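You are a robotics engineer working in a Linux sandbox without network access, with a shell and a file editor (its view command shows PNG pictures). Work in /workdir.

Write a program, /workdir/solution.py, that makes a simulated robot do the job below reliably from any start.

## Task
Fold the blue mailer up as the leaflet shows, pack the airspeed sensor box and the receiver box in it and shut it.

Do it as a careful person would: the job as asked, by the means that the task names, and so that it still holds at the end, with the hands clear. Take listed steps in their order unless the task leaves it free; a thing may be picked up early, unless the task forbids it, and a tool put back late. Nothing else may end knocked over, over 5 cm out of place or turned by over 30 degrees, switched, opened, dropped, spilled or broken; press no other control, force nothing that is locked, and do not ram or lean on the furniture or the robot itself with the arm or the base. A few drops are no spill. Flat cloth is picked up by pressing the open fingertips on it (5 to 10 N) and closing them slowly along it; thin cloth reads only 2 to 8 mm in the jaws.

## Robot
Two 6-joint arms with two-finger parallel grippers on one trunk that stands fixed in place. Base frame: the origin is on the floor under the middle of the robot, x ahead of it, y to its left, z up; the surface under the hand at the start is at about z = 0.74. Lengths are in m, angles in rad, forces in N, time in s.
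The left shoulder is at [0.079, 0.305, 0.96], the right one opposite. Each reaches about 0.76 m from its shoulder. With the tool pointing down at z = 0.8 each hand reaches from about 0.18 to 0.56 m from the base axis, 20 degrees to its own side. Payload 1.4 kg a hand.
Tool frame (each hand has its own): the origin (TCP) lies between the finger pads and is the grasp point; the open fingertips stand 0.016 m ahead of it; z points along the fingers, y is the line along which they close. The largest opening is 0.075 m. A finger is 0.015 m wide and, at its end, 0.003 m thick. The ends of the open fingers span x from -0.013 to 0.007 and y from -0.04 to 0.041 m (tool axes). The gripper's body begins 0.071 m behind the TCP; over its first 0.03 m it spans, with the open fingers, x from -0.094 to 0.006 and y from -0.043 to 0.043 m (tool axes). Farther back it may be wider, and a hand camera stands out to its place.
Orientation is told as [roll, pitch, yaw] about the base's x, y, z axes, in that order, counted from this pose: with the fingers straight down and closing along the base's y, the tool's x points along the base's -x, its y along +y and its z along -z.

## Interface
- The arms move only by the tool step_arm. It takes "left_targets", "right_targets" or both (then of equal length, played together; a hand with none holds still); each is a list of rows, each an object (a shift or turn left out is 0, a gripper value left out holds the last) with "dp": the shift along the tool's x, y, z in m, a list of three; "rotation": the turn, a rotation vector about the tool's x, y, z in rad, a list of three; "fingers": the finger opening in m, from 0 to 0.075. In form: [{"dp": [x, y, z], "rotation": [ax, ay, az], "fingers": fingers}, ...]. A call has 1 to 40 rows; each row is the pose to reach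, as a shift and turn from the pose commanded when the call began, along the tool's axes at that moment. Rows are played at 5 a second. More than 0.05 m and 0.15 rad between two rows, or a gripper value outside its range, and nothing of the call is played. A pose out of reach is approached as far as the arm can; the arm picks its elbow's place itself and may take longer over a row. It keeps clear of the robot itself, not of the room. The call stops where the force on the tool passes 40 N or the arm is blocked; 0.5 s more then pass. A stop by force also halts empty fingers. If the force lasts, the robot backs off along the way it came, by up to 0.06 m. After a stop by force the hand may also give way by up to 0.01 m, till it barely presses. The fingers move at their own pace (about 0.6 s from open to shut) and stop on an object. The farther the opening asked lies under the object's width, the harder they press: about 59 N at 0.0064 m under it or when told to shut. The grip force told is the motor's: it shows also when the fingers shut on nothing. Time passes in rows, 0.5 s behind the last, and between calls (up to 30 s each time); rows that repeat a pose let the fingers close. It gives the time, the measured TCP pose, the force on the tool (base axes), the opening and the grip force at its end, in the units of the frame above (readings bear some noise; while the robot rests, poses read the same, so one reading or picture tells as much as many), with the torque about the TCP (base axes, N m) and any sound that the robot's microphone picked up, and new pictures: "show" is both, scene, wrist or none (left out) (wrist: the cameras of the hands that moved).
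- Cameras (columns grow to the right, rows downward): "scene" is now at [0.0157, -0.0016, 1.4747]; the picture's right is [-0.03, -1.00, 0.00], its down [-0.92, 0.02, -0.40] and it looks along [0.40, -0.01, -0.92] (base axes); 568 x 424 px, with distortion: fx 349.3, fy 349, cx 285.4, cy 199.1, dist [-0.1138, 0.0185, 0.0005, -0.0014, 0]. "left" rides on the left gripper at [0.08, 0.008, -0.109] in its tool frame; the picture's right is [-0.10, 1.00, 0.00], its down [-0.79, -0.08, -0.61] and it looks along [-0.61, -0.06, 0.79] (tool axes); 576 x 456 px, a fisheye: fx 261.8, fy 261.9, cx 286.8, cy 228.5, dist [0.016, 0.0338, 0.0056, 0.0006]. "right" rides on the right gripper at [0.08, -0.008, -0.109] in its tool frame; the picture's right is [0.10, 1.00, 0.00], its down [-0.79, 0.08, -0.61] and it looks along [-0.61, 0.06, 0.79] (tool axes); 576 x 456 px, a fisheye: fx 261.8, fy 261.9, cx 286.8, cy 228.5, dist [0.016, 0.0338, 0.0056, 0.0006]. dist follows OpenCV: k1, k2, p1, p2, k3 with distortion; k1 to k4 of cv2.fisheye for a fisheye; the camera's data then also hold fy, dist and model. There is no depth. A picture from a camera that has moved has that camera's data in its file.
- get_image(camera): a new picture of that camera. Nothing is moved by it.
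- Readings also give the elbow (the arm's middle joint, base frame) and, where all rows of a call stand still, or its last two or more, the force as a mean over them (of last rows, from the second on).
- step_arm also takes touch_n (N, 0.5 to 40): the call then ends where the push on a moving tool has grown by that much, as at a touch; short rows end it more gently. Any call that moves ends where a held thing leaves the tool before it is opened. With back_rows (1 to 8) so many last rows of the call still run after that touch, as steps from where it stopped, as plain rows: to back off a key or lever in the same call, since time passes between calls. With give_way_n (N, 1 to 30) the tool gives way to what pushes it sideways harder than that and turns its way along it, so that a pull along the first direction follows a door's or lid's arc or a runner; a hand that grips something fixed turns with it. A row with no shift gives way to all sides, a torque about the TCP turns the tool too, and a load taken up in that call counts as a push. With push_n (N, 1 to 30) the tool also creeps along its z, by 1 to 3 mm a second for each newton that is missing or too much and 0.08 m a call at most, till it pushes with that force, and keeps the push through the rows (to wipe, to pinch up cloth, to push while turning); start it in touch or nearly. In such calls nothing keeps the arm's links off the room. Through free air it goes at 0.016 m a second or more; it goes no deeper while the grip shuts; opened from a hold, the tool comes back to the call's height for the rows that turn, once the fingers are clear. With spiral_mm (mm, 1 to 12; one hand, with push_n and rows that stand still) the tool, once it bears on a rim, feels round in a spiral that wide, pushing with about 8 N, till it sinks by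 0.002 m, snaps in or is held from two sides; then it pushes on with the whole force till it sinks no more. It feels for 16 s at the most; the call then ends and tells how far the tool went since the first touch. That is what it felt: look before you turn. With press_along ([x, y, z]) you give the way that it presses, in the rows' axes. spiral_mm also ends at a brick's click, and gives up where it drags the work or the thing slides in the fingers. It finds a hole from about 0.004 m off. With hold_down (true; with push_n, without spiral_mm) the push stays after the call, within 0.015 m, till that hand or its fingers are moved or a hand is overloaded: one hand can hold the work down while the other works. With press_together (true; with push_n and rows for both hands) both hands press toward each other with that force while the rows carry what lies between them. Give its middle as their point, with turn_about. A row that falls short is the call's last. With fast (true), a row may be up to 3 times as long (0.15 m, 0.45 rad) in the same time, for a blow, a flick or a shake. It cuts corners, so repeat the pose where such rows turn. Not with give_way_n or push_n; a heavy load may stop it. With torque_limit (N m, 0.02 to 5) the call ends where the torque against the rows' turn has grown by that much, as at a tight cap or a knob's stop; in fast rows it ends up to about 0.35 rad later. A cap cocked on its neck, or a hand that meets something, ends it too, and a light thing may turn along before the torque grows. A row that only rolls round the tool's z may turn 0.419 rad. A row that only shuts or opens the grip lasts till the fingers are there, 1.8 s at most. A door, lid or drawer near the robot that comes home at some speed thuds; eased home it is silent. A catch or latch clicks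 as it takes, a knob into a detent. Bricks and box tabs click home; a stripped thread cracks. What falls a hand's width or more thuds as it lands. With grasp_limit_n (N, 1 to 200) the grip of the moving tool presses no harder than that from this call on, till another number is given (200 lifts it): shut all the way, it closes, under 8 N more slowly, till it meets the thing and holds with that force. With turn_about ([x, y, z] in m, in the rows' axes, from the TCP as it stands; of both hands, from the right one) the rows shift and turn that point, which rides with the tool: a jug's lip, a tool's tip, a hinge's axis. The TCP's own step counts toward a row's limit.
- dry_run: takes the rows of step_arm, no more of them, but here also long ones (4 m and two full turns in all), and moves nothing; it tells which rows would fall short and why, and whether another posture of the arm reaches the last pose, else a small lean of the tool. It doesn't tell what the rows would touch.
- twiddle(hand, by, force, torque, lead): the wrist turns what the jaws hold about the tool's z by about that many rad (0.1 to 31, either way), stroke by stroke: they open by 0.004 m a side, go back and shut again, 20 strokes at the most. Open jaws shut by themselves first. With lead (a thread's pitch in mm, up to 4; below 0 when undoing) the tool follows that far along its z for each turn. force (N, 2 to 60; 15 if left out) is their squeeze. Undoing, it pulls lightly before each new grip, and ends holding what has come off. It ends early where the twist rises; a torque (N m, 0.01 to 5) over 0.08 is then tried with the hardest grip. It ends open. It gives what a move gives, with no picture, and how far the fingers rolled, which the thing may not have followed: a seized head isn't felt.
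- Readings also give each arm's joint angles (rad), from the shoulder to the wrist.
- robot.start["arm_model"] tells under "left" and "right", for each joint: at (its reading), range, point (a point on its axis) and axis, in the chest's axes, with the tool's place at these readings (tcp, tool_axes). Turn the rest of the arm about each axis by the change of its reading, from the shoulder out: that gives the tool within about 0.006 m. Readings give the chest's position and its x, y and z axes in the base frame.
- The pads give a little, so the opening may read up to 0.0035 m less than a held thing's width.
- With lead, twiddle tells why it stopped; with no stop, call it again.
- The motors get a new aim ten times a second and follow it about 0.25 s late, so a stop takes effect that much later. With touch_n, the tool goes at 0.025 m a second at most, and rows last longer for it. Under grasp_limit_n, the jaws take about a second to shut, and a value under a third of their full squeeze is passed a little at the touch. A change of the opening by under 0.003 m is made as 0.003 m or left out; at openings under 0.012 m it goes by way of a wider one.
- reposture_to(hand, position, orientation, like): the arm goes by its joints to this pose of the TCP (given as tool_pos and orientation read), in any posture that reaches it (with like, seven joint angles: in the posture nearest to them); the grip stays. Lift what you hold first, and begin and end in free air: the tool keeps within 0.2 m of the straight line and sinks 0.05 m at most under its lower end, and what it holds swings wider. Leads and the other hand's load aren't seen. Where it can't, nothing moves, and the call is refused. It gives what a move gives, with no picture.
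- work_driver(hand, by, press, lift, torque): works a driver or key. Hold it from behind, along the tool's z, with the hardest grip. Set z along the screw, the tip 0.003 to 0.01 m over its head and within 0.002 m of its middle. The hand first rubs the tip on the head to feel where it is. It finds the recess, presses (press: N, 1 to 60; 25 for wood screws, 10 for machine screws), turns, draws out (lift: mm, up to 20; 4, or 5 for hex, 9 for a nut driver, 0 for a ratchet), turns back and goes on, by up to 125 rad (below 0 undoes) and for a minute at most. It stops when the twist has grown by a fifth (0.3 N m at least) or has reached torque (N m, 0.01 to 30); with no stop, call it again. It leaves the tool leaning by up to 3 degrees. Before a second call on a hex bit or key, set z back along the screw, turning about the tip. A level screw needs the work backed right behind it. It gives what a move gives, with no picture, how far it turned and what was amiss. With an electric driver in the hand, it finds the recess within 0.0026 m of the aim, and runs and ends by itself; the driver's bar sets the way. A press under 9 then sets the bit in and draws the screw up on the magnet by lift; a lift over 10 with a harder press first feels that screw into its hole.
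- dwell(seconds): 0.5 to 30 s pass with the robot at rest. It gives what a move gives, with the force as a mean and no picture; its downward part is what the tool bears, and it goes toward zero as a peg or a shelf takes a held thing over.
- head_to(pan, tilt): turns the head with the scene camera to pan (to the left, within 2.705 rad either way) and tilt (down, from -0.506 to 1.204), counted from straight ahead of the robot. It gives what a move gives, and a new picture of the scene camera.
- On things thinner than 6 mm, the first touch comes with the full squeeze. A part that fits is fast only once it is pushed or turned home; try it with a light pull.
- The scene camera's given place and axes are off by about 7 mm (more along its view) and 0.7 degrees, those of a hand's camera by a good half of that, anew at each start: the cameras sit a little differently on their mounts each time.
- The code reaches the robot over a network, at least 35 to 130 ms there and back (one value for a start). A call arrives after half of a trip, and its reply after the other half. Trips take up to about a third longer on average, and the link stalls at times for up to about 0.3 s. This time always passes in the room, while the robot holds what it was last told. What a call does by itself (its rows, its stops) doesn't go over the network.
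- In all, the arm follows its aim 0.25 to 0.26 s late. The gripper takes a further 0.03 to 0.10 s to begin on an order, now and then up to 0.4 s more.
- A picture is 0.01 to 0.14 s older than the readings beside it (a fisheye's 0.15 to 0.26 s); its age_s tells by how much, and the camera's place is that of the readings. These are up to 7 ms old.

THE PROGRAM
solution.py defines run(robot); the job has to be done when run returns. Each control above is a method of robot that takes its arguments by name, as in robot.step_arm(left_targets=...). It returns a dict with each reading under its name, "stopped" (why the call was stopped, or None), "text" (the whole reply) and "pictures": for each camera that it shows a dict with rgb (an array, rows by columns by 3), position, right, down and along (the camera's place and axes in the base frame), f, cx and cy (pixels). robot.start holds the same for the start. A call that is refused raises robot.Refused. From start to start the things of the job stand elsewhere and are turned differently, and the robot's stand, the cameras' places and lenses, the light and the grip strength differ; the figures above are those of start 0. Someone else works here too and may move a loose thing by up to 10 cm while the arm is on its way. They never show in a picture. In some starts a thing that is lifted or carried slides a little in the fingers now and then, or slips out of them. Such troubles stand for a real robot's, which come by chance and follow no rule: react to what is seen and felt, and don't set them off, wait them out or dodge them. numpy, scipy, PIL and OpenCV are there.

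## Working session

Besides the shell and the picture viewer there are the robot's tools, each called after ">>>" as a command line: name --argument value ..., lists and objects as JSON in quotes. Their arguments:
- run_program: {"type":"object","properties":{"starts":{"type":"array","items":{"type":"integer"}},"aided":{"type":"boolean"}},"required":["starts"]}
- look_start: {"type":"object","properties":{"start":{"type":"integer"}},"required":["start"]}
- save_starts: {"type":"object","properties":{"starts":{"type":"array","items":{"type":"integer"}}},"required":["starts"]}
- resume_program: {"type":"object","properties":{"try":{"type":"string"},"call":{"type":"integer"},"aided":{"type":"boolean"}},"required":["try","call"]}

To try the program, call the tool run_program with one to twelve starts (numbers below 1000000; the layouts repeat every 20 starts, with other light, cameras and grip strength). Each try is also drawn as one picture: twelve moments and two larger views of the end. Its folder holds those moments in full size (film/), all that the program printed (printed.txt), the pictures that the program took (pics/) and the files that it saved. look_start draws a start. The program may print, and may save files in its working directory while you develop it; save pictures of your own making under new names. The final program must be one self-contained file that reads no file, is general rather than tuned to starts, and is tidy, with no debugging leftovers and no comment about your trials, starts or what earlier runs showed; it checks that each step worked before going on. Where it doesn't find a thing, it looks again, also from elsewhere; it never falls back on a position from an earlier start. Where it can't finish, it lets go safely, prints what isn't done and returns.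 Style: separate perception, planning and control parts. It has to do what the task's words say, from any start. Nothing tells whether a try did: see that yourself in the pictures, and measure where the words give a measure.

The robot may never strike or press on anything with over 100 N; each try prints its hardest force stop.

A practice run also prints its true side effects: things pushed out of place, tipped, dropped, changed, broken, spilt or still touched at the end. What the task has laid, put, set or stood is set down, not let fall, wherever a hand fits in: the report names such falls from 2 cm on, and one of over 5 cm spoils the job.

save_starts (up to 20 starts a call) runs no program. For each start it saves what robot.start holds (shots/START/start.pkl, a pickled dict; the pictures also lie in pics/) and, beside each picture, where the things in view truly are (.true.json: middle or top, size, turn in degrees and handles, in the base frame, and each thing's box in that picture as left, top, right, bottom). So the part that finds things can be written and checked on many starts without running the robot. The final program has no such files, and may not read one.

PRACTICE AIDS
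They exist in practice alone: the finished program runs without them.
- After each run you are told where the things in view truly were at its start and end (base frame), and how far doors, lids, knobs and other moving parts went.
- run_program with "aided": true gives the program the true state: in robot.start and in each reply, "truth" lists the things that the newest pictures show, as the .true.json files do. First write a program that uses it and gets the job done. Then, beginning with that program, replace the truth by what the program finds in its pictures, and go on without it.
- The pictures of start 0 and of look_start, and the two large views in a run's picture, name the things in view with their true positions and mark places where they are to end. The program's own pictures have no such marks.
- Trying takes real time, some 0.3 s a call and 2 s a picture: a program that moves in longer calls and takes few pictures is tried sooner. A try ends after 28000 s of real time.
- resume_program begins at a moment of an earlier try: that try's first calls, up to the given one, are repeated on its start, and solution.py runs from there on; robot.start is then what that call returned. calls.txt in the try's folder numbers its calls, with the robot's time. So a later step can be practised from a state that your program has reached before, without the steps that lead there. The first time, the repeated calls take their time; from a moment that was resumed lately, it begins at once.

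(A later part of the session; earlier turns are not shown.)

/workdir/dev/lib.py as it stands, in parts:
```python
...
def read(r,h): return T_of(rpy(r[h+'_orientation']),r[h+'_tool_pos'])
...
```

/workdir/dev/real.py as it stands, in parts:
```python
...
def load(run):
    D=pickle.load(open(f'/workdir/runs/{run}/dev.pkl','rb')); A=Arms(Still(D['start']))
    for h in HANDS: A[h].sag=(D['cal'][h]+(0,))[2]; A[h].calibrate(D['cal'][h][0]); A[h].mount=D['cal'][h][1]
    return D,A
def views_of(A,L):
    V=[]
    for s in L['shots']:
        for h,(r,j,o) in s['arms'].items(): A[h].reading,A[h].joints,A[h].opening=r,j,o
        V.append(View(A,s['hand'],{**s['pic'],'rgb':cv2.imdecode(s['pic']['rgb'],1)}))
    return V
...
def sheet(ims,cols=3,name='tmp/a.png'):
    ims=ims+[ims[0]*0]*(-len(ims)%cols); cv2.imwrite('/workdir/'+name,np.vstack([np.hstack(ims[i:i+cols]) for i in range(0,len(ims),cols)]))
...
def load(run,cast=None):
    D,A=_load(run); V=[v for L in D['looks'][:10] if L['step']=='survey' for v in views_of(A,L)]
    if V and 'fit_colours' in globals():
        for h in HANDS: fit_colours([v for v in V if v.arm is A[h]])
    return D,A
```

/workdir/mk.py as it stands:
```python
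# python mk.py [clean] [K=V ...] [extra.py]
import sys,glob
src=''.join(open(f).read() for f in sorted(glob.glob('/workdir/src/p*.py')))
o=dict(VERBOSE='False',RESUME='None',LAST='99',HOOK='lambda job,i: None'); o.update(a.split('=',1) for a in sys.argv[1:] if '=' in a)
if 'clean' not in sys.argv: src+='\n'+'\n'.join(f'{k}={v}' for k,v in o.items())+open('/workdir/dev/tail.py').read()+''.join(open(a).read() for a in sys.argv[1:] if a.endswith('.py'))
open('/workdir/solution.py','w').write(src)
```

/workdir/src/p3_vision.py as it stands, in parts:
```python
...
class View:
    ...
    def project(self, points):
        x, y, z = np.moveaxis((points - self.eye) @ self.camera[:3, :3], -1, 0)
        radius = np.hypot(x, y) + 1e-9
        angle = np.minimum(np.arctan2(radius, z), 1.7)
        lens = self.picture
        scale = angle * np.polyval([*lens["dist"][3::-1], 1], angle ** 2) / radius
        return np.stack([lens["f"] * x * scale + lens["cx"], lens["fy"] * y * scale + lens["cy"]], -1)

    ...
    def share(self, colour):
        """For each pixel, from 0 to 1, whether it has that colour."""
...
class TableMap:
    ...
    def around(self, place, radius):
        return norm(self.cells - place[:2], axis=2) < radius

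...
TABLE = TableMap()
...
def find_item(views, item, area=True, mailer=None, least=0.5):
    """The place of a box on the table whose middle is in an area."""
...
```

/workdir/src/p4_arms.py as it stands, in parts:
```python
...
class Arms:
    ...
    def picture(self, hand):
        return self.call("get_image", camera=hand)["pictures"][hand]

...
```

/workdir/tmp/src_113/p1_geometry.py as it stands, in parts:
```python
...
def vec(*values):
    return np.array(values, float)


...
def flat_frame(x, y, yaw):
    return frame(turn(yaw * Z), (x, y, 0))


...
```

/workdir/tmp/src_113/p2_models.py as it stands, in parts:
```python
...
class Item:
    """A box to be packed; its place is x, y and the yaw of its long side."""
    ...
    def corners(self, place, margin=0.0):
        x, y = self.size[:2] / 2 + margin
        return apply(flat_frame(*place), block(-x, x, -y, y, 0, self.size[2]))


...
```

>>> run_program --starts '[67,71,87,107]' --aided true

```text
start 67: the program ran to its end; ended at 1012 s after 482 calls; force stops 0; side effects: none; picture: runs/115_start67/film.png
truly, at the start (base frame, m): blue mailer middle [0.422, 0.048, 0.741], turned -83.0 degrees; airspeed sensor box middle [0.621, 0.273, 0.749], turned 85.0 degrees; blue mailer inside top [0.426, 0.048, 0.743], turned -83.0 degrees; receiver box middle [0.667, -0.115, 0.749], turned 167.0 degrees; clamp bar middle [0.437, -0.515, 0.746], turned -90.0 degrees; battery pack middle [0.457, -0.365, 0.75], turned -86.0 degrees; leading edge strip middle [0.467, 0.475, 0.765], turned 0.0 degrees; spruce stringer middle [0.467, 0.522, 0.758], turned 0.0 degrees; trailing edge strip middle [0.467, 0.412, 0.76], turned 0.0 degrees; strip holder middle [0.467, 0.48, 0.75],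 turned -90.0 degrees; carbon tube middle [0.467, 0.562, 0.759], turned 0.0 degrees; peg strip middle [0.437, -0.665, 0.749], turned -90.0 degrees; blue mailer left inner wall middle [0.399, 0.241, 0.741], turned to 0.0 degrees (shut 90.0, open 0.0); autopilot middle [0.562, -0.365, 0.748], turned -180.0 degrees; blue mailer left wall top middle [0.403, 0.207, 0.741], turned to 0.0 degrees (shut 90.0, open 0.0); blue mailer left front ear middle [0.322, 0.152, 0.741], turned to -0.0 degrees (shut 90.0, open 0.0)
truly, at the end (base frame, m): blue mailer right wall top middle [0.431, -0.074, 0.805], turned to 80.5 degrees (shut 90.0, open 0.0); blue mailer left wall top middle [0.423, 0.106, 0.805], turned to 79.8 degrees (shut 90.0, open 0.0); blue mailer right outer wall middle [0.431, -0.078, 0.773], turned to 89.6 degrees (shut 90.0, open 0.0); blue mailer right inner wall middle [0.431, -0.071, 0.775], turned to 98.8 degrees (shut 90.0, open 0.0); blue mailer left outer wall middle [0.423, 0.109, 0.773], turned to 89.6 degrees (shut 90.0, open 0.0); blue mailer left inner wall middle [0.424, 0.102, 0.775], turned to 99.4 degrees (shut 90.0, open 0.0); blue mailer lid middle [0.428, 0.016, 0.802], turned to 91.2 degrees (shut 90.0, open 0.0); blue mailer front wall middle [0.37, 0.013, 0.773], turned to 89.2 degrees (shut 90.0, open 0.0); battery pack middle [0.457, -0.365, 0.75], turned -86.0 degrees; trailing edge strip middle [0.467, 0.412, 0.76], turned 0.0 degrees; autopilot middle [0.562, -0.365, 0.748], turned -180.0 degrees; leading edge strip middle [0.467, 0.475, 0.765], turned 0.0 degrees; strip holder middle [0.467, 0.48, 0.75], turned -90.0 degrees; satellite antenna middle [0.652, -0.365, 0.773], turned -90.0 degrees; antenna holder middle [0.652, -0.365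, 0.75], turned -90.0 degrees; clamp bar middle [0.437, -0.515, 0.746], turned -90.0 degrees
truly, parts that move: blue mailer left inner wall turns from 90 (shut) to 0 (open) degrees: 0 at the start, 0 to 111.6 on the way, 99.4 at the end; blue mailer left wall top turns from 90 (shut) to 0 (open) degrees: 0 at the start, 0 to 87.9 on the way, 79.8 at the end; blue mailer left front ear turns from 90 (shut) to 0 (open) degrees: -0 at the start, -9.1 to 164.4 on the way, 89.5 at the end; blue mailer left outer wall turns from 90 (shut) to 0 (open) degrees: -0 at the start, -0 to 91.4 on the way, 89.6 at the end; blue mailer right front ear turns from 90 (shut) to 0 (open) degrees: -0 at the start, -9.1 to 163.8 on the way, 89.5 at the end; blue mailer right inner wall turns from 90 (shut) to 0 (open) degrees: 0 at the start, 0 to 106.3 on the way, 98.8 at the end; blue mailer front wall turns from 90 (shut) to 0 (open) degrees: 0 at the start, 0 to 139.3 on the way, 89.2 at the end; blue mailer right wall top turns from 90 (shut) to 0 (open) degrees: 0 at the start, -0.2 to 99.3 on the way, 80.5 at the end
survey @0 (421 47 7) 
drag_mailer @36 (321 22 9) 
drag_mailer @42 (289 15 7) 
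set_aside white @48 (288 15 7) 
set_aside yellow @61 (288 15 7) 
pry_wing @74 (288 15 7) lW=10
  look 103  PLACE-ERR[-3.1  5.4 -0.2]
fold_back_wall @87 (413 18 4) lW=0 B=83 L=1 F=33
fold_front_wall @135 (414 18 4) B=83 F=83
fold_ears right @163 (414 18 4) B=73 F=76 rBE=93 rFE=98
fold_ears left @189 (414 18 4) B=73 F=75 lBE=93 lFE=99
straighten_walls left @215 (414 18 5) B=83 F=83
  look 280  TRUE rFE=87 EST rFE=97
fold_side left @233 (410 19 4) B=86 F=88 lO=90
fold_side right @280 (408 19 5) rO=90
fold_wing left @318 (409 18 5) lW=98 L=-1
fold_wing right @343 (408 18 5) L=-1 rW=97
pack white @369 (409 18 5) 
pack (receiver box): the receiver box is not between the fingers
pack yellow @393 (409 18 5) lW=98 L=-1 rW=97 T=-1
pack (receiver box): the receiver box is not between the fingers
pack yellow @409 (409 18 5) lW=98 L=-1 rW=97 T=-1
pack yellow @425 (409 18 5) 
fold_tuck @449 (414 16 4) L=5 T=39
  !! 471 ['stopped in row 8 (left hand): the held thing left the tool; the commanded pose is now the measured one']
shut_lid @463 (427 16 3) L=91 T=85
DONE 482 t1012

start 71: the program ran to its end; ended at 985 s after 444 calls; force stops 0; side effects: none; picture: runs/115_start71/film.png
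truly, at the start (base frame, m): blue mailer middle [0.281, -0.11, 0.741], turned -106.0 degrees; airspeed sensor box middle [0.466, 0.136, 0.749], turned -101.0 degrees; blue mailer inside top [0.285, -0.112, 0.743], turned -106.0 degrees; receiver box middle [0.516, -0.346, 0.749], turned -24.0 degrees; carbon tube middle [0.317, 0.412, 0.759], turned 0.0 degrees; spruce stringer middle [0.317, 0.372, 0.758], turned 0.0 degrees; leading edge strip middle [0.317, 0.325, 0.765], turned 0.0 degrees; strip holder middle [0.317, 0.33, 0.75], turned -90.0 degrees; trailing edge strip middle [0.317, 0.262, 0.76], turned 0.0 degrees; blue mailer right back ear middle [0.333, -0.245, 0.741], turned to 0.0 degrees (shut 90.0, open 0.0); blue mailer right wall top middle [0.237, -0.264, 0.741], turned to 0.0 degrees (shut 90.0, open 0.0); blue mailer right inner wall middle [0.227, -0.297, 0.741], turned to 0.0 degrees (shut 90.0, open 0.0); blue mailer right outer wall middle [0.247, -0.23, 0.741], turned to -0.0 degrees (shut 90.0, open 0.0); blue mailer right lid wing middle [0.42, -0.26, 0.741], turned to 0.0 degrees (shut 90.0, open 0.0); blue mailer back wall middle [0.366, -0.135, 0.741], turned to -0.0 degrees (shut 90.0, open 0.0); blue mailer lid middle [0.449, -0.159, 0.741], turned to -0.0 degrees (shut 90.0, open 0.0)
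truly, at the end (base frame, m): blue mailer left wall top middle [0.419, 0.003, 0.805], turned to 80.4 degrees (shut 90.0, open 0.0); blue mailer right wall top middle [0.433, -0.177, 0.805], turned to 80.6 degrees (shut 90.0, open 0.0); blue mailer right outer wall middle [0.433, -0.18, 0.773], turned to 89.6 degrees (shut 90.0, open 0.0); blue mailer left outer wall middle [0.419, 0.006, 0.773], turned to 89.6 degrees (shut 90.0, open 0.0); blue mailer left inner wall middle [0.419, -0.001, 0.775], turned to 98.8 degrees (shut 90.0, open 0.0); blue mailer right inner wall middle [0.433, -0.173, 0.775], turned to 98.6 degrees (shut 90.0, open 0.0); blue mailer lid middle [0.426, -0.087, 0.802], turned to 91.2 degrees (shut 90.0, open 0.0); blue mailer front wall middle [0.369, -0.092, 0.773], turned to 89.2 degrees (shut 90.0, open 0.0); trailing edge strip middle [0.317, 0.262, 0.76], turned 0.0 degrees; leading edge strip middle [0.317, 0.325, 0.765], turned 0.0 degrees; battery pack middle [0.307, -0.515, 0.75], turned -86.0 degrees; autopilot middle [0.412, -0.515, 0.748], turned -180.0 degrees; strip holder middle [0.317, 0.33, 0.75], turned -90.0 degrees; spruce stringer middle [0.317, 0.372, 0.758], turned 0.0 degrees; mailer leaflet middle [0.684, -0.113, 0.873], turned -90.0 degrees; carbon tube middle [0.317, 0.412, 0.759], turned 0.0 degrees
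truly, parts that move: blue mailer right back ear turns from 90 (shut) to 0 (open) degrees: 0 at the start, -12.9 to 156 on the way, 89.5 at the end; blue mailer right wall top turns from 90 (shut) to 0 (open) degrees: 0 at the start, -0.2 to 99.2 on the way, 80.6 at the end; blue mailer right inner wall turns from 90 (shut) to 0 (open) degrees: 0 at the start, 0 to 107.1 on the way, 98.6 at the end; blue mailer right outer wall turns from 90 (shut) to 0 (open) degrees: -0 at the start, -7.3 to 90.5 on the way, 89.6 at the end; blue mailer right lid wing turns from 90 (shut) to 0 (open) degrees: 0 at the start, 0 to 164.1 on the way, 98.3 at the end; blue mailer back wall turns from 90 (shut) to 0 (open) degrees: -0 at the start, -0 to 91.2 on the way, 91.2 at the end; blue mailer lid turns from 90 (shut) to 0 (open) degrees: -0 at the start, -7 to 91.2 on the way, 91.2 at the end; blue mailer left inner wall turns from 90 (shut) to 0 (open) degrees: 0 at the start, 0 to 110.1 on the way, 98.8 at the end
survey @0 (281 -110 -16) 
drag_mailer @36 (269 -84 -3) 
drag_mailer @42 (269 -87 4) 
set_aside white @48 (269 -86 4) 
set_aside yellow @61 (269 -86 4) 
pry_wing @74 (269 -87 4) lW=11
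fold_back_wall @87 (412 -92 1) lW=-0 B=83 L=1 F=34
fold_front_wall @135 (414 -92 2) B=84 F=83
fold_ears right @163 (414 -92 2) B=75 F=76 rBE=94 rFE=99
fold_ears left @189 (414 -93 2) B=75 F=76 lBE=93 lFE=96
straighten_walls left @215 (413 -92 3) B=82 F=85
  look 277  TRUE rFE=85 EST rFE=97
fold_side left @233 (413 -90 1) B=88 F=88 lO=90
fold_side right @277 (413 -90 3) rO=90
fold_wing left @315 (414 -90 3) lW=99 L=-2
fold_wing right @340 (413 -90 3) L=-2 rW=98
pack white @366 (414 -91 3) 
pack yellow @390 (414 -91 3) 
fold_tuck @414 (418 -89 4) L=5 T=38
shut_lid @428 (425 -87 5) L=91 T=85
DONE 444 t985

start 87: the program ran to its end; ended at 963 s after 446 calls; force stops 0; side effects: none; picture: runs/115_start87/film.png
truly, at the start (base frame, m): blue mailer middle [0.422, 0.048, 0.741], turned -83.0 degrees; airspeed sensor box middle [0.621, 0.273, 0.749], turned 85.0 degrees; blue mailer inside top [0.426, 0.048, 0.743], turned -83.0 degrees; receiver box middle [0.667, -0.115, 0.749], turned 167.0 degrees; carbon tube middle [0.467, 0.562, 0.759], turned 0.0 degrees; spruce stringer middle [0.467, 0.522, 0.758], turned 0.0 degrees; leading edge strip middle [0.467, 0.475, 0.765], turned 0.0 degrees; strip holder middle [0.467, 0.48, 0.75], turned -90.0 degrees; clamp bar middle [0.437, -0.515, 0.746], turned -90.0 degrees; trailing edge strip middle [0.467, 0.412, 0.76], turned 0.0 degrees; battery pack middle [0.457, -0.365, 0.75], turned -86.0 degrees; peg strip middle [0.437, -0.665, 0.749], turned -90.0 degrees; autopilot middle [0.562, -0.365, 0.748], turned -180.0 degrees; blue mailer left inner wall middle [0.399, 0.241, 0.741], turned to 0.0 degrees (shut 90.0, open 0.0); blue mailer right inner wall middle [0.445, -0.145, 0.741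], turned to 0.0 degrees (shut 90.0, open 0.0); blue mailer left wall top middle [0.403, 0.207, 0.741], turned to 0.0 degrees (shut 90.0, open 0.0)
truly, at the end (base frame, m): blue mailer right wall top middle [0.426, -0.072, 0.805], turned to 80.8 degrees (shut 90.0, open 0.0); blue mailer left wall top middle [0.414, 0.107, 0.805], turned to 79.5 degrees (shut 90.0, open 0.0); blue mailer right outer wall middle [0.426, -0.076, 0.773], turned to 89.6 degrees (shut 90.0, open 0.0); blue mailer left outer wall middle [0.414, 0.111, 0.773], turned to 89.7 degrees (shut 90.0, open 0.0); blue mailer right inner wall middle [0.426, -0.069, 0.775], turned to 98.4 degrees (shut 90.0, open 0.0); blue mailer left inner wall middle [0.414, 0.104, 0.775], turned to 99.7 degrees (shut 90.0, open 0.0); blue mailer lid middle [0.42, 0.018, 0.802], turned to 91.2 degrees (shut 90.0, open 0.0); blue mailer front wall middle [0.363, 0.014, 0.773], turned to 89.2 degrees (shut 90.0, open 0.0); battery pack middle [0.457, -0.365, 0.75], turned -86.0 degrees; trailing edge strip middle [0.467, 0.412, 0.76], turned 0.0 degrees; autopilot middle [0.562, -0.365, 0.748], turned -180.0 degrees; leading edge strip middle [0.467, 0.475, 0.765], turned 0.0 degrees; strip holder middle [0.467, 0.48, 0.75], turned -90.0 degrees; satellite antenna middle [0.652, -0.365, 0.773], turned -90.0 degrees; spruce stringer middle [0.467, 0.522, 0.758], turned 0.0 degrees; antenna holder middle [0.652, -0.365, 0.75], turned -90.0 degrees
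truly, parts that move: blue mailer left inner wall turns from 90 (shut) to 0 (open) degrees: 0 at the start, 0 to 111 on the way, 99.7 at the end; blue mailer right inner wall turns from 90 (shut) to 0 (open) degrees: 0 at the start, 0 to 106.6 on the way, 98.4 at the end; blue mailer left wall top turns from 90 (shut) to 0 (open) degrees: 0 at the start, -0.2 to 89.9 on the way, 79.5 at the end; blue mailer left front ear turns from 90 (shut) to 0 (open) degrees: -0 at the start, -10.9 to 163.8 on the way, 89.5 at the end; blue mailer left outer wall turns from 90 (shut) to 0 (open) degrees: -0 at the start, -0 to 91.4 on the way, 89.7 at the end; blue mailer right front ear turns from 90 (shut) to 0 (open) degrees: -0 at the start, -10.9 to 164.2 on the way, 89.5 at the end; blue mailer front wall turns from 90 (shut) to 0 (open) degrees: 0 at the start, 0 to 140.2 on the way, 89.2 at the end; blue mailer right wall top turns from 90 (shut) to 0 (open) degrees: 0 at the start, -0.1 to 99.2 on the way, 80.8 at the end
survey @0 (421 47 7) 
drag_mailer @36 (320 22 8) 
drag_mailer @42 (290 16 6) 
set_aside white @48 (290 16 6) 
set_aside yellow @61 (289 16 6) 
pry_wing @74 (290 16 6) lW=9
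  look 103  PLACE-ERR[-2.2  5.5 -0.7]
fold_back_wall @87 (412 18 5) lW=1 B=82 L=1 F=32
fold_front_wall @135 (413 18 5) B=82 F=84
fold_ears right @163 (413 18 5) B=73 F=76 rBE=93 rFE=99
fold_ears left @189 (413 18 5) B=73 F=76 lBE=94 lFE=98
straighten_walls left @215 (414 18 5) B=83 F=84
  look 279  TRUE rFE=83 EST rFE=97
fold_side left @233 (409 21 4) B=87 F=88 lO=90
fold_side right @279 (406 20 5) rO=90
fold_wing left @317 (407 19 5) lW=97 L=-2
fold_wing right @342 (407 20 5) L=-2 rW=95
pack white @368 (407 20 5) 
pack yellow @392 (407 19 5) 
fold_tuck @416 (412 17 4) L=4 T=38
shut_lid @430 (419 17 4) L=91 T=88
DONE 446 t963

start 107: the program ran to its end; ended at 931 s after 442 calls; force stops 0; side effects: none; picture: runs/115_start107/film.png
truly, at the start (base frame, m): blue mailer middle [0.422, 0.048, 0.741], turned -83.0 degrees; airspeed sensor box middle [0.621, 0.273, 0.749], turned 85.0 degrees; blue mailer inside top [0.426, 0.048, 0.743], turned -83.0 degrees; receiver box middle [0.667, -0.115, 0.749], turned 167.0 degrees; clamp bar middle [0.437, -0.515, 0.746], turned -90.0 degrees; leading edge strip middle [0.467, 0.475, 0.765], turned 0.0 degrees; battery pack middle [0.457, -0.365, 0.75], turned -86.0 degrees; spruce stringer middle [0.467, 0.522, 0.758], turned 0.0 degrees; trailing edge strip middle [0.467, 0.412, 0.76], turned 0.0 degrees; strip holder middle [0.467, 0.48, 0.75], turned -90.0 degrees; carbon tube middle [0.467, 0.562, 0.759], turned 0.0 degrees; peg strip middle [0.437, -0.665, 0.749], turned -90.0 degrees; blue mailer left inner wall middle [0.399, 0.241, 0.741], turned to 0.0 degrees (shut 90.0, open 0.0); autopilot middle [0.562, -0.365, 0.748], turned -180.0 degrees; blue mailer left wall top middle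 [0.403, 0.207, 0.741], turned to 0.0 degrees (shut 90.0, open 0.0); blue mailer left front ear middle [0.322, 0.152, 0.741], turned to -0.0 degrees (shut 90.0, open 0.0)
truly, at the end (base frame, m): blue mailer right wall top middle [0.435, -0.071, 0.805], turned to 80.8 degrees (shut 90.0, open 0.0); blue mailer left wall top middle [0.424, 0.11, 0.805], turned to 79.7 degrees (shut 90.0, open 0.0); blue mailer right outer wall middle [0.435, -0.074, 0.773], turned to 89.6 degrees (shut 90.0, open 0.0); blue mailer right inner wall middle [0.435, -0.067, 0.775], turned to 98.5 degrees (shut 90.0, open 0.0); blue mailer left outer wall middle [0.424, 0.113, 0.773], turned to 89.6 degrees (shut 90.0, open 0.0); blue mailer left inner wall middle [0.425, 0.106, 0.775], turned to 99.5 degrees (shut 90.0, open 0.0); blue mailer lid middle [0.43, 0.02, 0.802], turned to 91.2 degrees (shut 90.0, open 0.0); blue mailer front wall middle [0.373, 0.016, 0.773], turned to 89.2 degrees (shut 90.0, open 0.0); battery pack middle [0.457, -0.365, 0.75], turned -86.0 degrees; trailing edge strip middle [0.467, 0.412, 0.76], turned 0.0 degrees; autopilot middle [0.562, -0.365, 0.748], turned -180.0 degrees; leading edge strip middle [0.467, 0.475, 0.765], turned 0.0 degrees; strip holder middle [0.467, 0.48, 0.75], turned -90.0 degrees; satellite antenna middle [0.652, -0.365, 0.773], turned -90.0 degrees; spruce stringer middle [0.467, 0.522, 0.758], turned 0.0 degrees; antenna holder middle [0.652, -0.365, 0.75], turned -90.0 degrees
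truly, parts that move: blue mailer left inner wall turns from 90 (shut) to 0 (open) degrees: 0 at the start, 0 to 110.4 on the way, 99.5 at the end; blue mailer left wall top turns from 90 (shut) to 0 (open) degrees: 0 at the start, 0 to 89.8 on the way, 79.7 at the end; blue mailer left front ear turns from 90 (shut) to 0 (open) degrees: -0 at the start, -10 to 162 on the way, 89.5 at the end; blue mailer left outer wall turns from 90 (shut) to 0 (open) degrees: -0 at the start, -0 to 91.1 on the way, 89.6 at the end; blue mailer right front ear turns from 90 (shut) to 0 (open) degrees: -0 at the start, -10 to 165.5 on the way, 89.5 at the end; blue mailer right inner wall turns from 90 (shut) to 0 (open) degrees: 0 at the start, 0 to 107.1 on the way, 98.5 at the end; blue mailer right wall top turns from 90 (shut) to 0 (open) degrees: 0 at the start, -0.1 to 99.1 on the way, 80.8 at the end; blue mailer front wall turns from 90 (shut) to 0 (open) degrees: 0 at the start, 0 to 139.7 on the way, 89.2 at the end
survey @0 (421 47 7) 
drag_mailer @36 (319 23 8) 
drag_mailer @42 (289 15 7) 
set_aside white @48 (289 15 6) 
set_aside yellow @61 (288 15 7) 
pry_wing @74 (289 15 6) lW=10
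  look 103  PLACE-ERR[-3.   5.7 -0.2]
fold_back_wall @87 (416 18 4) lW=1 B=84 L=1 F=31
fold_front_wall @135 (417 19 4) B=83 F=83
fold_ears right @163 (417 19 4) B=73 F=75 rBE=93 rFE=99
fold_ears left @189 (417 19 4) B=74 F=75 lBE=93 lFE=97
straighten_walls left @215 (417 19 5) B=84 F=84
fold_side left @233 (413 20 3) B=88 F=88 lO=90
fold_side right @272 (411 20 4) rO=90
fold_wing left @310 (411 20 4) lW=98 L=-2
fold_wing right @335 (411 20 4) L=-2 rW=98
pack white @361 (411 20 4) 
pack yellow @385 (411 21 4) 
fold_tuck @409 (415 20 4) L=1 T=38
  !! 431 ['stopped in row 10 (left hand): the held thing left the tool; the commanded pose is now the measured one']
shut_lid @423 (429 20 3) L=91 T=88
DONE 442 t931
```

```bash
cd /workdir; grep -h -o "blocked[^;]*" runs/*/printed.txt | sort | uniq -c; grep -l "forearm" runs/*/printed.txt; python dev/tr.py 115_start67 393 425 | cut -c1-170; python dev/tr.py 115_start67 280 290 | cut -c1-200
```

```text
      2 blocked (forearm on something outside)
      2 blocked (hand on something outside)
runs/114_start67/printed.txt
-- pack yellow
394 t857 r[558 -221 105] m[-0 0 -0] w75 |   B=88 F=91
395 t859 r[653 -216 75] m[-1 -1 -2] w75 |   F=90 B=89
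397 t862 r[646 -219 3] m[0 -1 1] w62 |   
399 t864 r[646 -220 4] m[0 -0 -0] w75 |   
400 t865 r[626 -220 44] m[4 -1 -0] w75 |   
401 t866 r[605 -220 84] m[-0 -1 -2] w75 |   
402 t868 r[605 -220 110] m[-0 -1 -0] w75 |   
403 t871 l[325 177 140] m[1 -1 -1] w75 r[352 -152 140] m[-1 -1 -1] w75 |   
404 t874 l[445 212 142] m[1 -0 1] w75 r[476 -167 142] m[-0 -1 1] w75 |   
407 t877 l[325 177 140] m[1 -0 0] w75 r[352 -152 140] m[0 -0 -1] w75 |   
410 t882 r[559 -220 105] m[-0 -1 -1] w75 |   B=88 F=91
411 t884 r[656 -217 75] m[2 -1 2] w75 |   F=90 B=89
413 t886 r[643 -220 3] m[0 -2 0] w62 |   
415 t888 r[643 -222 3] m[1 -1 0] w75 |   
416 t890 r[622 -221 43] m[1 -2 -1] w75 |   
417 t891 r[602 -221 83] m[-0 -3 -2] w75 |   
418 t892 r[602 -221 110] m[-0 -1 -3] w75 |   
419 t895 l[325 177 140] m[0 -1 -0] w75 r[352 -152 140] m[-2 -1 -2] w75 |   
420 t898 l[445 212 142] m[0 -1 1] w75 r[476 -167 142] m[-0 -0 0] w75 |   
423 t901 l[325 177 140] m[1 0 -1] w75 r[352 -152 140] m[1 -1 -2] w75 |   
-- fold_side right
281 t646 l[411 65 103] m[1 -1 0] w0 |   B=87
283 t647 l[411 64 28] m[0 -0 -1] w0 |   
284 t651 l[411 64 5] m[-7 4 -5] f[0 0 -22] w0 |   
286 t654 r[420 -216 30] m[-1 -0 -0] w50 |   
288 t657 r[419 -204 0] m[-1 5 -2] f[-1 10 -4] w50 g4 |   
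289 t661 r[420 -220 77] m[1 0 -1] w50 |   rI=5 rP=5 rO=3
```

```bash
cd /workdir; cat dev/tr.py; python - <<'E'
exec(open('/workdir/dev/real.py').read())
D,A=load('115_start67')
for L in D['looks']:
    if L['step']=='pack yellow' and len(L['shots'])==1: print(L['n'],L['items'][1],[ (np.round(1000*np.array(t['centre'])),t['yaw']) for k,t in L['truth'].items() if k=='receiver box'])
E
```

```text
# python dev/tr.py 078_start0 [from] [to]
import pickle,sys,numpy as np,glob
np.set_printoptions(precision=0,suppress=True,linewidth=220,formatter={'float':lambda x:f'{x:.0f}'})
D=pickle.load(open(glob.glob(f'/workdir/runs/{sys.argv[1]}')[0]+'/dev.pkl','rb')); a=int(sys.argv[2]) if len(sys.argv)>2 else 0; b=int(sys.argv[3]) if len(sys.argv)>3 else 9999
def ab(n): return {'front':'F','back':'B','lid':'L','tuck':'T'}.get(n) or n[0]+{'outer':'O','top':'P','inner':'I','back ear':'BE','front ear':'FE','wing':'W'}[n.split(' ',1)[1]]
K={};P=None;st=''
for t in D['trace']:
    ch={k:v for k,v in t['ang'].items() if abs(v-K.get(k,0))>=1}; K.update(ch); mv=t['place'] is not None and (P is None or np.abs(t['place']-P).max()>.8)
    if mv: P=t['place']
    if a<=t['n']<=b:
        if t['step']!=st: st=t['step']; print('--',st)
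        print(t['n'],f"t{t['time']:.0f}",' '.join(f"{h[0]}{v[0]} m{v[1]}"+(f" f{v[2]}" if np.abs(v[2]).max()>.5 else '')+(f" F{v[5]}" if len(v)>5 and np.abs(v[5]-v[2]).max()>1.5 else '')+f" w{v[3]:.0f}"+(f" g{v[4]:.0f}" if np.isscalar(v[4]) and v[3]>1 and v[4]>1.5 else '') for h,v in t['hands'].items()),'|',f'({P[0]:.0f} {P[1]:.0f} {P[2]:.1f})' if mv else '',f"tilt{t['tilt']:.0f}" if t['tilt'] else '',' '.join(f'{ab(k)}={v:.0f}' for k,v in ch.items()))
396 None [(array([ 653., -217.,  749.]), 178.0)]
398 None [(array([ 653., -217.,  749.]), 178.0)]
412 None [(array([ 653., -217.,  749.]), 178.0)]
414 None [(array([ 653., -217.,  749.]), 178.0)]
428 None [(array([ 653., -217.,  749.]), 178.0)]
430 None [(array([ 653., -217.,  749.]), 178.0)]
433 None [(array([ 364., -164.,  857.]), -174.0)]
435 None [(array([416.,  -8., 854.]), -174.0)]
438 None []
441 None [(array([416., -10., 752.]), -174.0)]
```

```bash
cd /workdir; cat > tmp/t18.py <<'E'
import sys; exec(open('/workdir/dev/real.py').read())
D,A=load(sys.argv[1]); ns=list(map(int,sys.argv[2].split(','))); ims=[]
for L in D['looks']:
    if L['n'] in ns:
        n,c,s=[x for x in (('airspeed sensor box','white',vec(76,48,19)),('receiver box','yellow',vec(64,42,18))) if x[1] in L['step']][0]; it=Item(n,c,s); t=L['truth'][n]
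        F=D['G']@flat_frame(1000*t['centre'][0],1000*t['centre'][1],t['yaw']); T=vec(F[0,3],F[1,3],t['yaw'])
        for v in views_of(A,L):
            im=(255*(v.picture['rgb'][...,::-1]/255.)**0.7).astype(np.uint8).copy(); im[v.usable<.5,2]+=40; im[...,1]=np.where(v.share(c)*v.usable>.5,np.minimum(im[...,1].astype(int)+60,255),im[...,1])
            cv2.polylines(im,[cv2.convexHull(np.int32(v.project(it.corners(T))))],True,(255,0,255))
            try: p=find_item([v],it,TABLE.around(T,130)&D['clear'],least=.35); cv2.polylines(im,[cv2.convexHull(np.int32(v.project(it.corners(p))))],True,(0,0,255)); print(L['n'],p,T)
            except Trouble as e: print(L['n'],e,T)
            ims.append(im)
sheet(ims,min(3,len(ims)))
E
python tmp/t18.py 115_start67 396,398,414
```

```text
396 [ 649.  -219.    -0.8] [ 652.2 -218.   178. ]
398 [ 659. -217.   -1.] [ 652.2 -218.   178. ]
414 [ 659.5 -216.5    1.2] [ 652.2 -218.   178. ]
```

View /workdir/tmp/a.png

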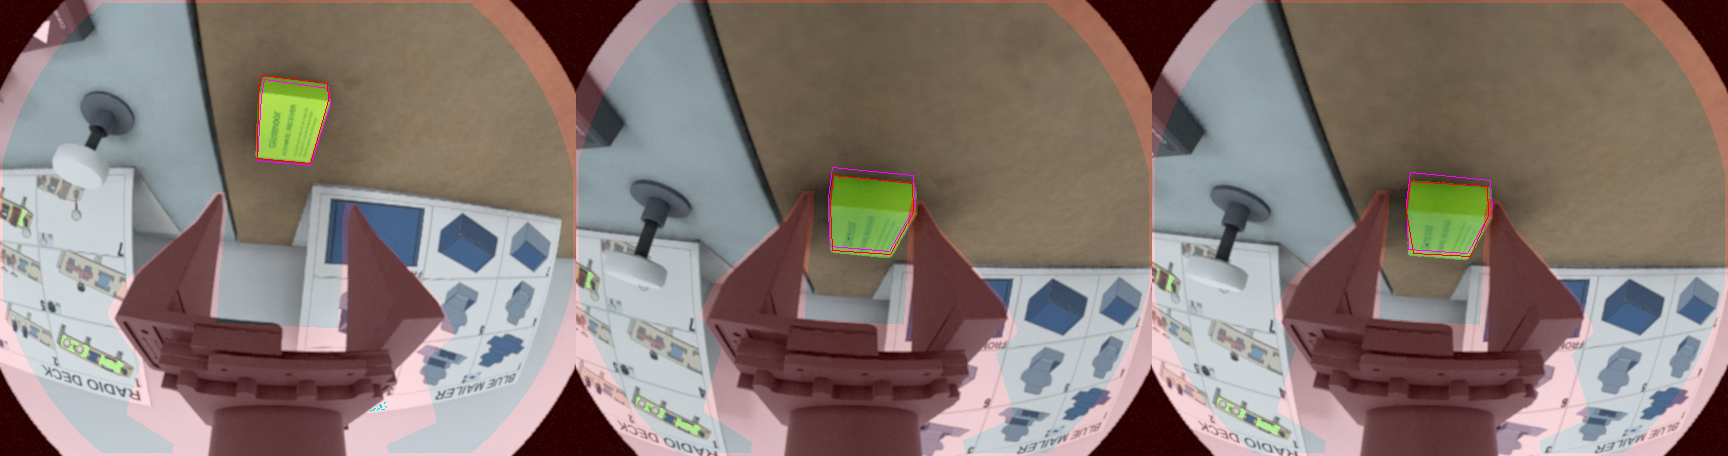

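```bash
cd /workdir; cat > solution.py <<'E'
import cv2,numpy as np
def run(robot):
    s=robot.start
    print(s['text'][:1500])
    for c in ('scene','left','right'):
        r=robot.get_image(camera=c); cv2.imwrite(f'my_{c}.png',r['pictures'][c]['rgb'][...,::-1])
        if c=='scene': print([(t['name'][-16:],t.get('now'),t['centre'],t.get('tilt')) for t in r['truth'] if 'mailer' in t['name']])
E
```

```text
(no output)
```

>>> resume_program --try "114_start67" --call 302 --aided true

```text
start 67: the program crashed; ended at 678 s after 1 calls; force stops 0; side effects: spares flap is still touched; picture: runs/116_start67/film.png
truly, at the start (base frame, m): blue mailer middle [0.422, 0.048, 0.741], turned -83.0 degrees; airspeed sensor box middle [0.621, 0.273, 0.749], turned 85.0 degrees; blue mailer inside top [0.426, 0.048, 0.743], turned -83.0 degrees; receiver box middle [0.667, -0.115, 0.749], turned 167.0 degrees; clamp bar middle [0.437, -0.515, 0.746], turned -90.0 degrees; battery pack middle [0.457, -0.365, 0.75], turned -86.0 degrees; leading edge strip middle [0.467, 0.475, 0.765], turned 0.0 degrees; spruce stringer middle [0.467, 0.522, 0.758], turned 0.0 degrees; trailing edge strip middle [0.467, 0.412, 0.76], turned 0.0 degrees; strip holder middle [0.467, 0.48, 0.75], turned -90.0 degrees; carbon tube middle [0.467, 0.562, 0.759], turned 0.0 degrees; peg strip middle [0.437, -0.665, 0.749], turned -90.0 degrees; blue mailer left inner wall middle [0.399, 0.241, 0.741], turned to 0.0 degrees (shut 90.0, open 0.0); autopilot middle [0.562, -0.365, 0.748], turned -180.0 degrees; blue mailer left wall top middle [0.403, 0.207, 0.741], turned to 0.0 degrees (shut 90.0, open 0.0); blue mailer left front ear middle [0.322, 0.152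, 0.741], turned to -0.0 degrees (shut 90.0, open 0.0)
truly, at the end (base frame, m): blue mailer middle [0.411, 0.035, 0.742], turned -93.0 degrees; airspeed sensor box middle [0.609, 0.272, 0.749], turned 0.0 degrees; blue mailer inside top [0.415, 0.035, 0.744], turned -93.0 degrees; receiver box middle [0.648, -0.213, 0.749], turned 178.0 degrees; blue mailer left wall top middle [0.417, 0.125, 0.806], turned to 79.1 degrees (shut 90.0, open 0.0); blue mailer left inner wall middle [0.416, 0.121, 0.776], turned to 100.1 degrees (shut 90.0, open 0.0); blue mailer left outer wall middle [0.417, 0.128, 0.774], turned to 89.6 degrees (shut 90.0, open 0.0); blue mailer left back ear middle [0.449, 0.123, 0.773], turned to 89.5 degrees (shut 90.0, open 0.0); blue mailer left front ear middle [0.384, 0.126, 0.774], turned to 89.5 degrees (shut 90.0, open 0.0); blue mailer back wall middle [0.47, 0.032, 0.773], turned to 87.4 degrees (shut 90.0, open 0.0); blue mailer front wall middle [0.354, 0.038, 0.775], turned to 87.8 degrees (shut 90.0, open 0.0); blue mailer left lid wing middle [0.474, 0.137, 0.86], turned to 5.0 degrees (shut 90.0, open 0.0); blue mailer lid middle [0.471, 0.032, 0.859], turned to 4.7 degrees (shut 90.0, open 0.0); blue mailer right back ear middle [0.44, -0.056, 0.773], turned to 91.7 degrees (shut 90.0, open 0.0); blue mailer right front ear middle [0.374, -0.058, 0.774], turned to 79.9 degrees (shut 90.0, open 0.0); blue mailer right lid wing middle [0.465, -0.073, 0.86], turned to 0.1 degrees (shut 90.0, open 0.0)
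truly, parts that move: blue mailer left inner wall turns from 90 (shut) to 0 (open) degrees: 0 at the start, 0 to 111.2 on the way, 100.1 at the end; blue mailer left wall top turns from 90 (shut) to 0 (open) degrees: 0 at the start, 0 to 82 on the way, 79.1 at the end; blue mailer left front ear turns from 90 (shut) to 0 (open) degrees: -0 at the start, -11.4 to 162.1 on the way, 89.5 at the end; blue mailer left outer wall turns from 90 (shut) to 0 (open) degrees: -0 at the start, -0 to 91.2 on the way, 89.6 at the end; blue mailer right front ear turns from 90 (shut) to 0 (open) degrees: -0 at the start, -11.4 to 161.6 on the way, 79.9 at the end; blue mailer right inner wall turns from 90 (shut) to 0 (open) degrees: 0 at the start, 0 to 1.9 on the way, 0.2 at the end; blue mailer front wall turns from 90 (shut) to 0 (open) degrees: 0 at the start, 0 to 140.4 on the way, 87.8 at the end; blue mailer right wall top turns from 90 (shut) to 0 (open) degrees: 0 at the start, -0.1 to 1.2 on the way, 0.3 at the end
time: 677.9
left_tool_pos: [0.4177, 0.0844, 0.8034]
left_orientation: [0.197, -0.424, -1.67]
left_ft_force: [0.5, 0.2, 1.3]
left_mean force: [-0.26, 0.09, -0.39]
left_wrist_torque: [0.0, -0.01, 0.0]
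left_gripper_width: 0.0
left_finger_force: 45.4
left_joint angles: [0.515, 0.508, 0.0, 1.946, 0.321, 1.276, -1.058]
left_elbow: [0.189, 0.227, 1.1908]
right_tool_pos: [0.3344, -0.1368, 0.8941]
right_orientation: [0.162, -0.403, 0.745]
right_ft_force: [-1.4, 0.2, 0.4]
right_mean force: [-1.03, -1.06, -0.06]
right_wrist_torque: [0.03, 0.02, 0.01]
right_gripper_width: 0.075
right_finger_force: 0.0
right_joint angles: [0.433, 0.087, 0.0, 2.093, 0.623, 1.295, -0.298]
right_elbow: [0.099, -0.2819, 1.223]
right joints allow a turn about the tool's z of: [2.443, -1.745]
chest position: [0.0001, -0.0002, 0.96]
chest axes: [[1.0, 0.0, 0.0], [0.0, 1.0, 0.0], [0.0, 0.0, 1.0]]
stops so far: 1
Traceback (most recent call last):
  File "solution.py", line 7, in run
    if c=='scene': print([(t['name'][-16:],t.get('now'),t['centre'],t.get('tilt')) for t in r['truth'] if 'mailer' in t['name']])
                                                        ~^^^^^^^^^^
KeyError: 'centre'
```

```bash
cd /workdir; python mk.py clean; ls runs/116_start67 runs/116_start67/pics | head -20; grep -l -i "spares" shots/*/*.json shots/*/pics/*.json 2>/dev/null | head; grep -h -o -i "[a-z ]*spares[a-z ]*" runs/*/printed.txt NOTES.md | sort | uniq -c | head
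```

```text
runs/116_start67:
calls.txt
film
film.png
my_scene.png
pics
printed.txt
solution.py

runs/116_start67/pics:
348_scene.json
348_scene.png
```

View /workdir/runs/116_start67/film.png

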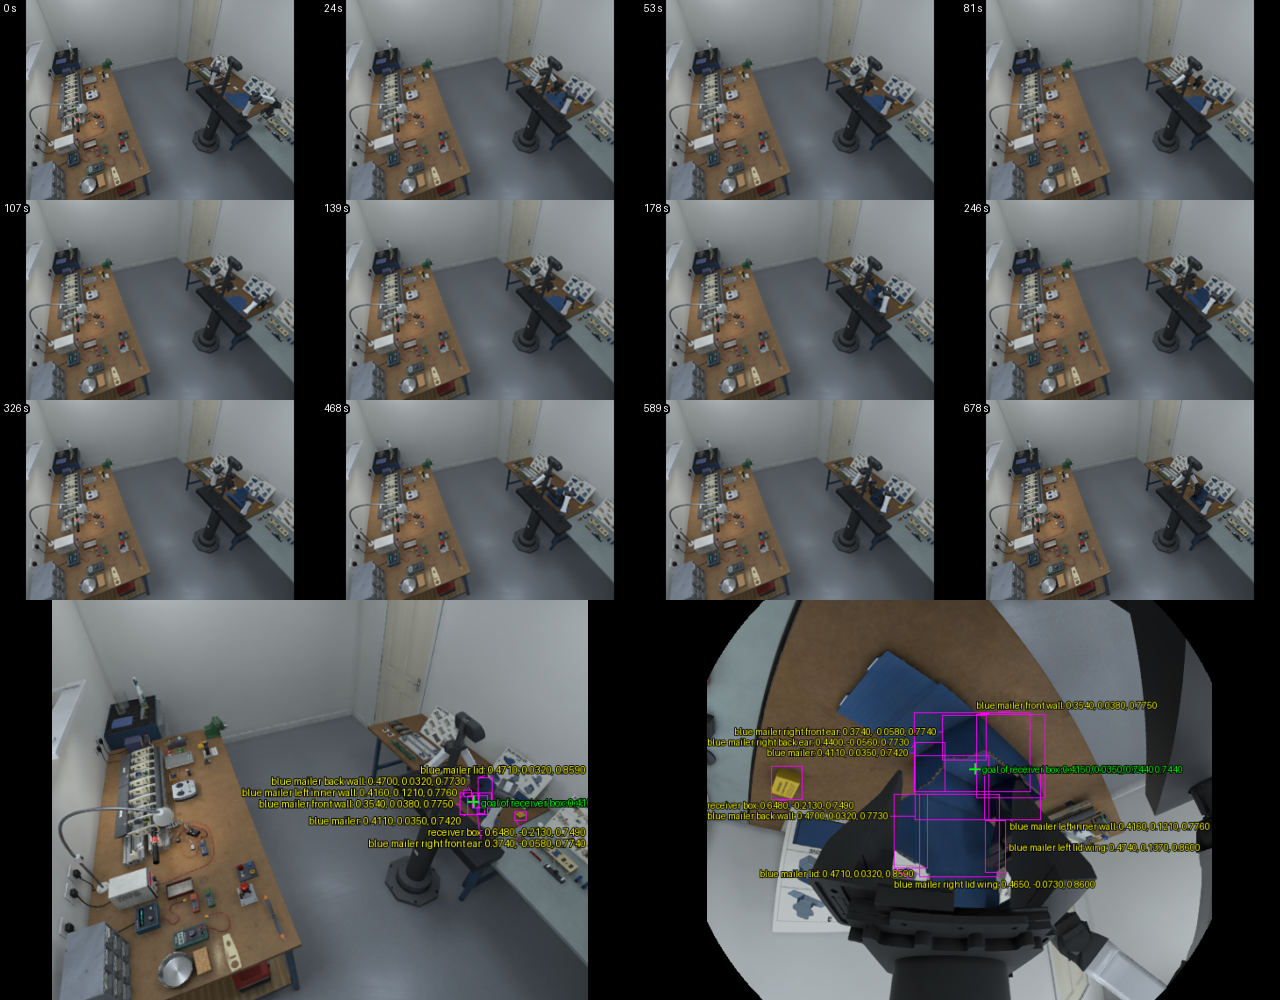

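```bash
cd /workdir; python - <<'E'
import cv2,numpy as np
a=cv2.imread('runs/116_start67/my_scene.png'); a=(255*(a/255.)**0.6).astype(np.uint8)
cv2.imwrite('tmp/a.png',cv2.resize(a[0:330,60:460],None,fx=3,fy=3,interpolation=cv2.INTER_CUBIC))
E
ls runs/116_start67/film
```

```text
00_0s.png
01_24s.png
02_53s.png
03_81s.png
04_107s.png
05_139s.png
06_178s.png
07_246s.png
08_326s.png
09_468s.png
10_589s.png
11_678s.png
```

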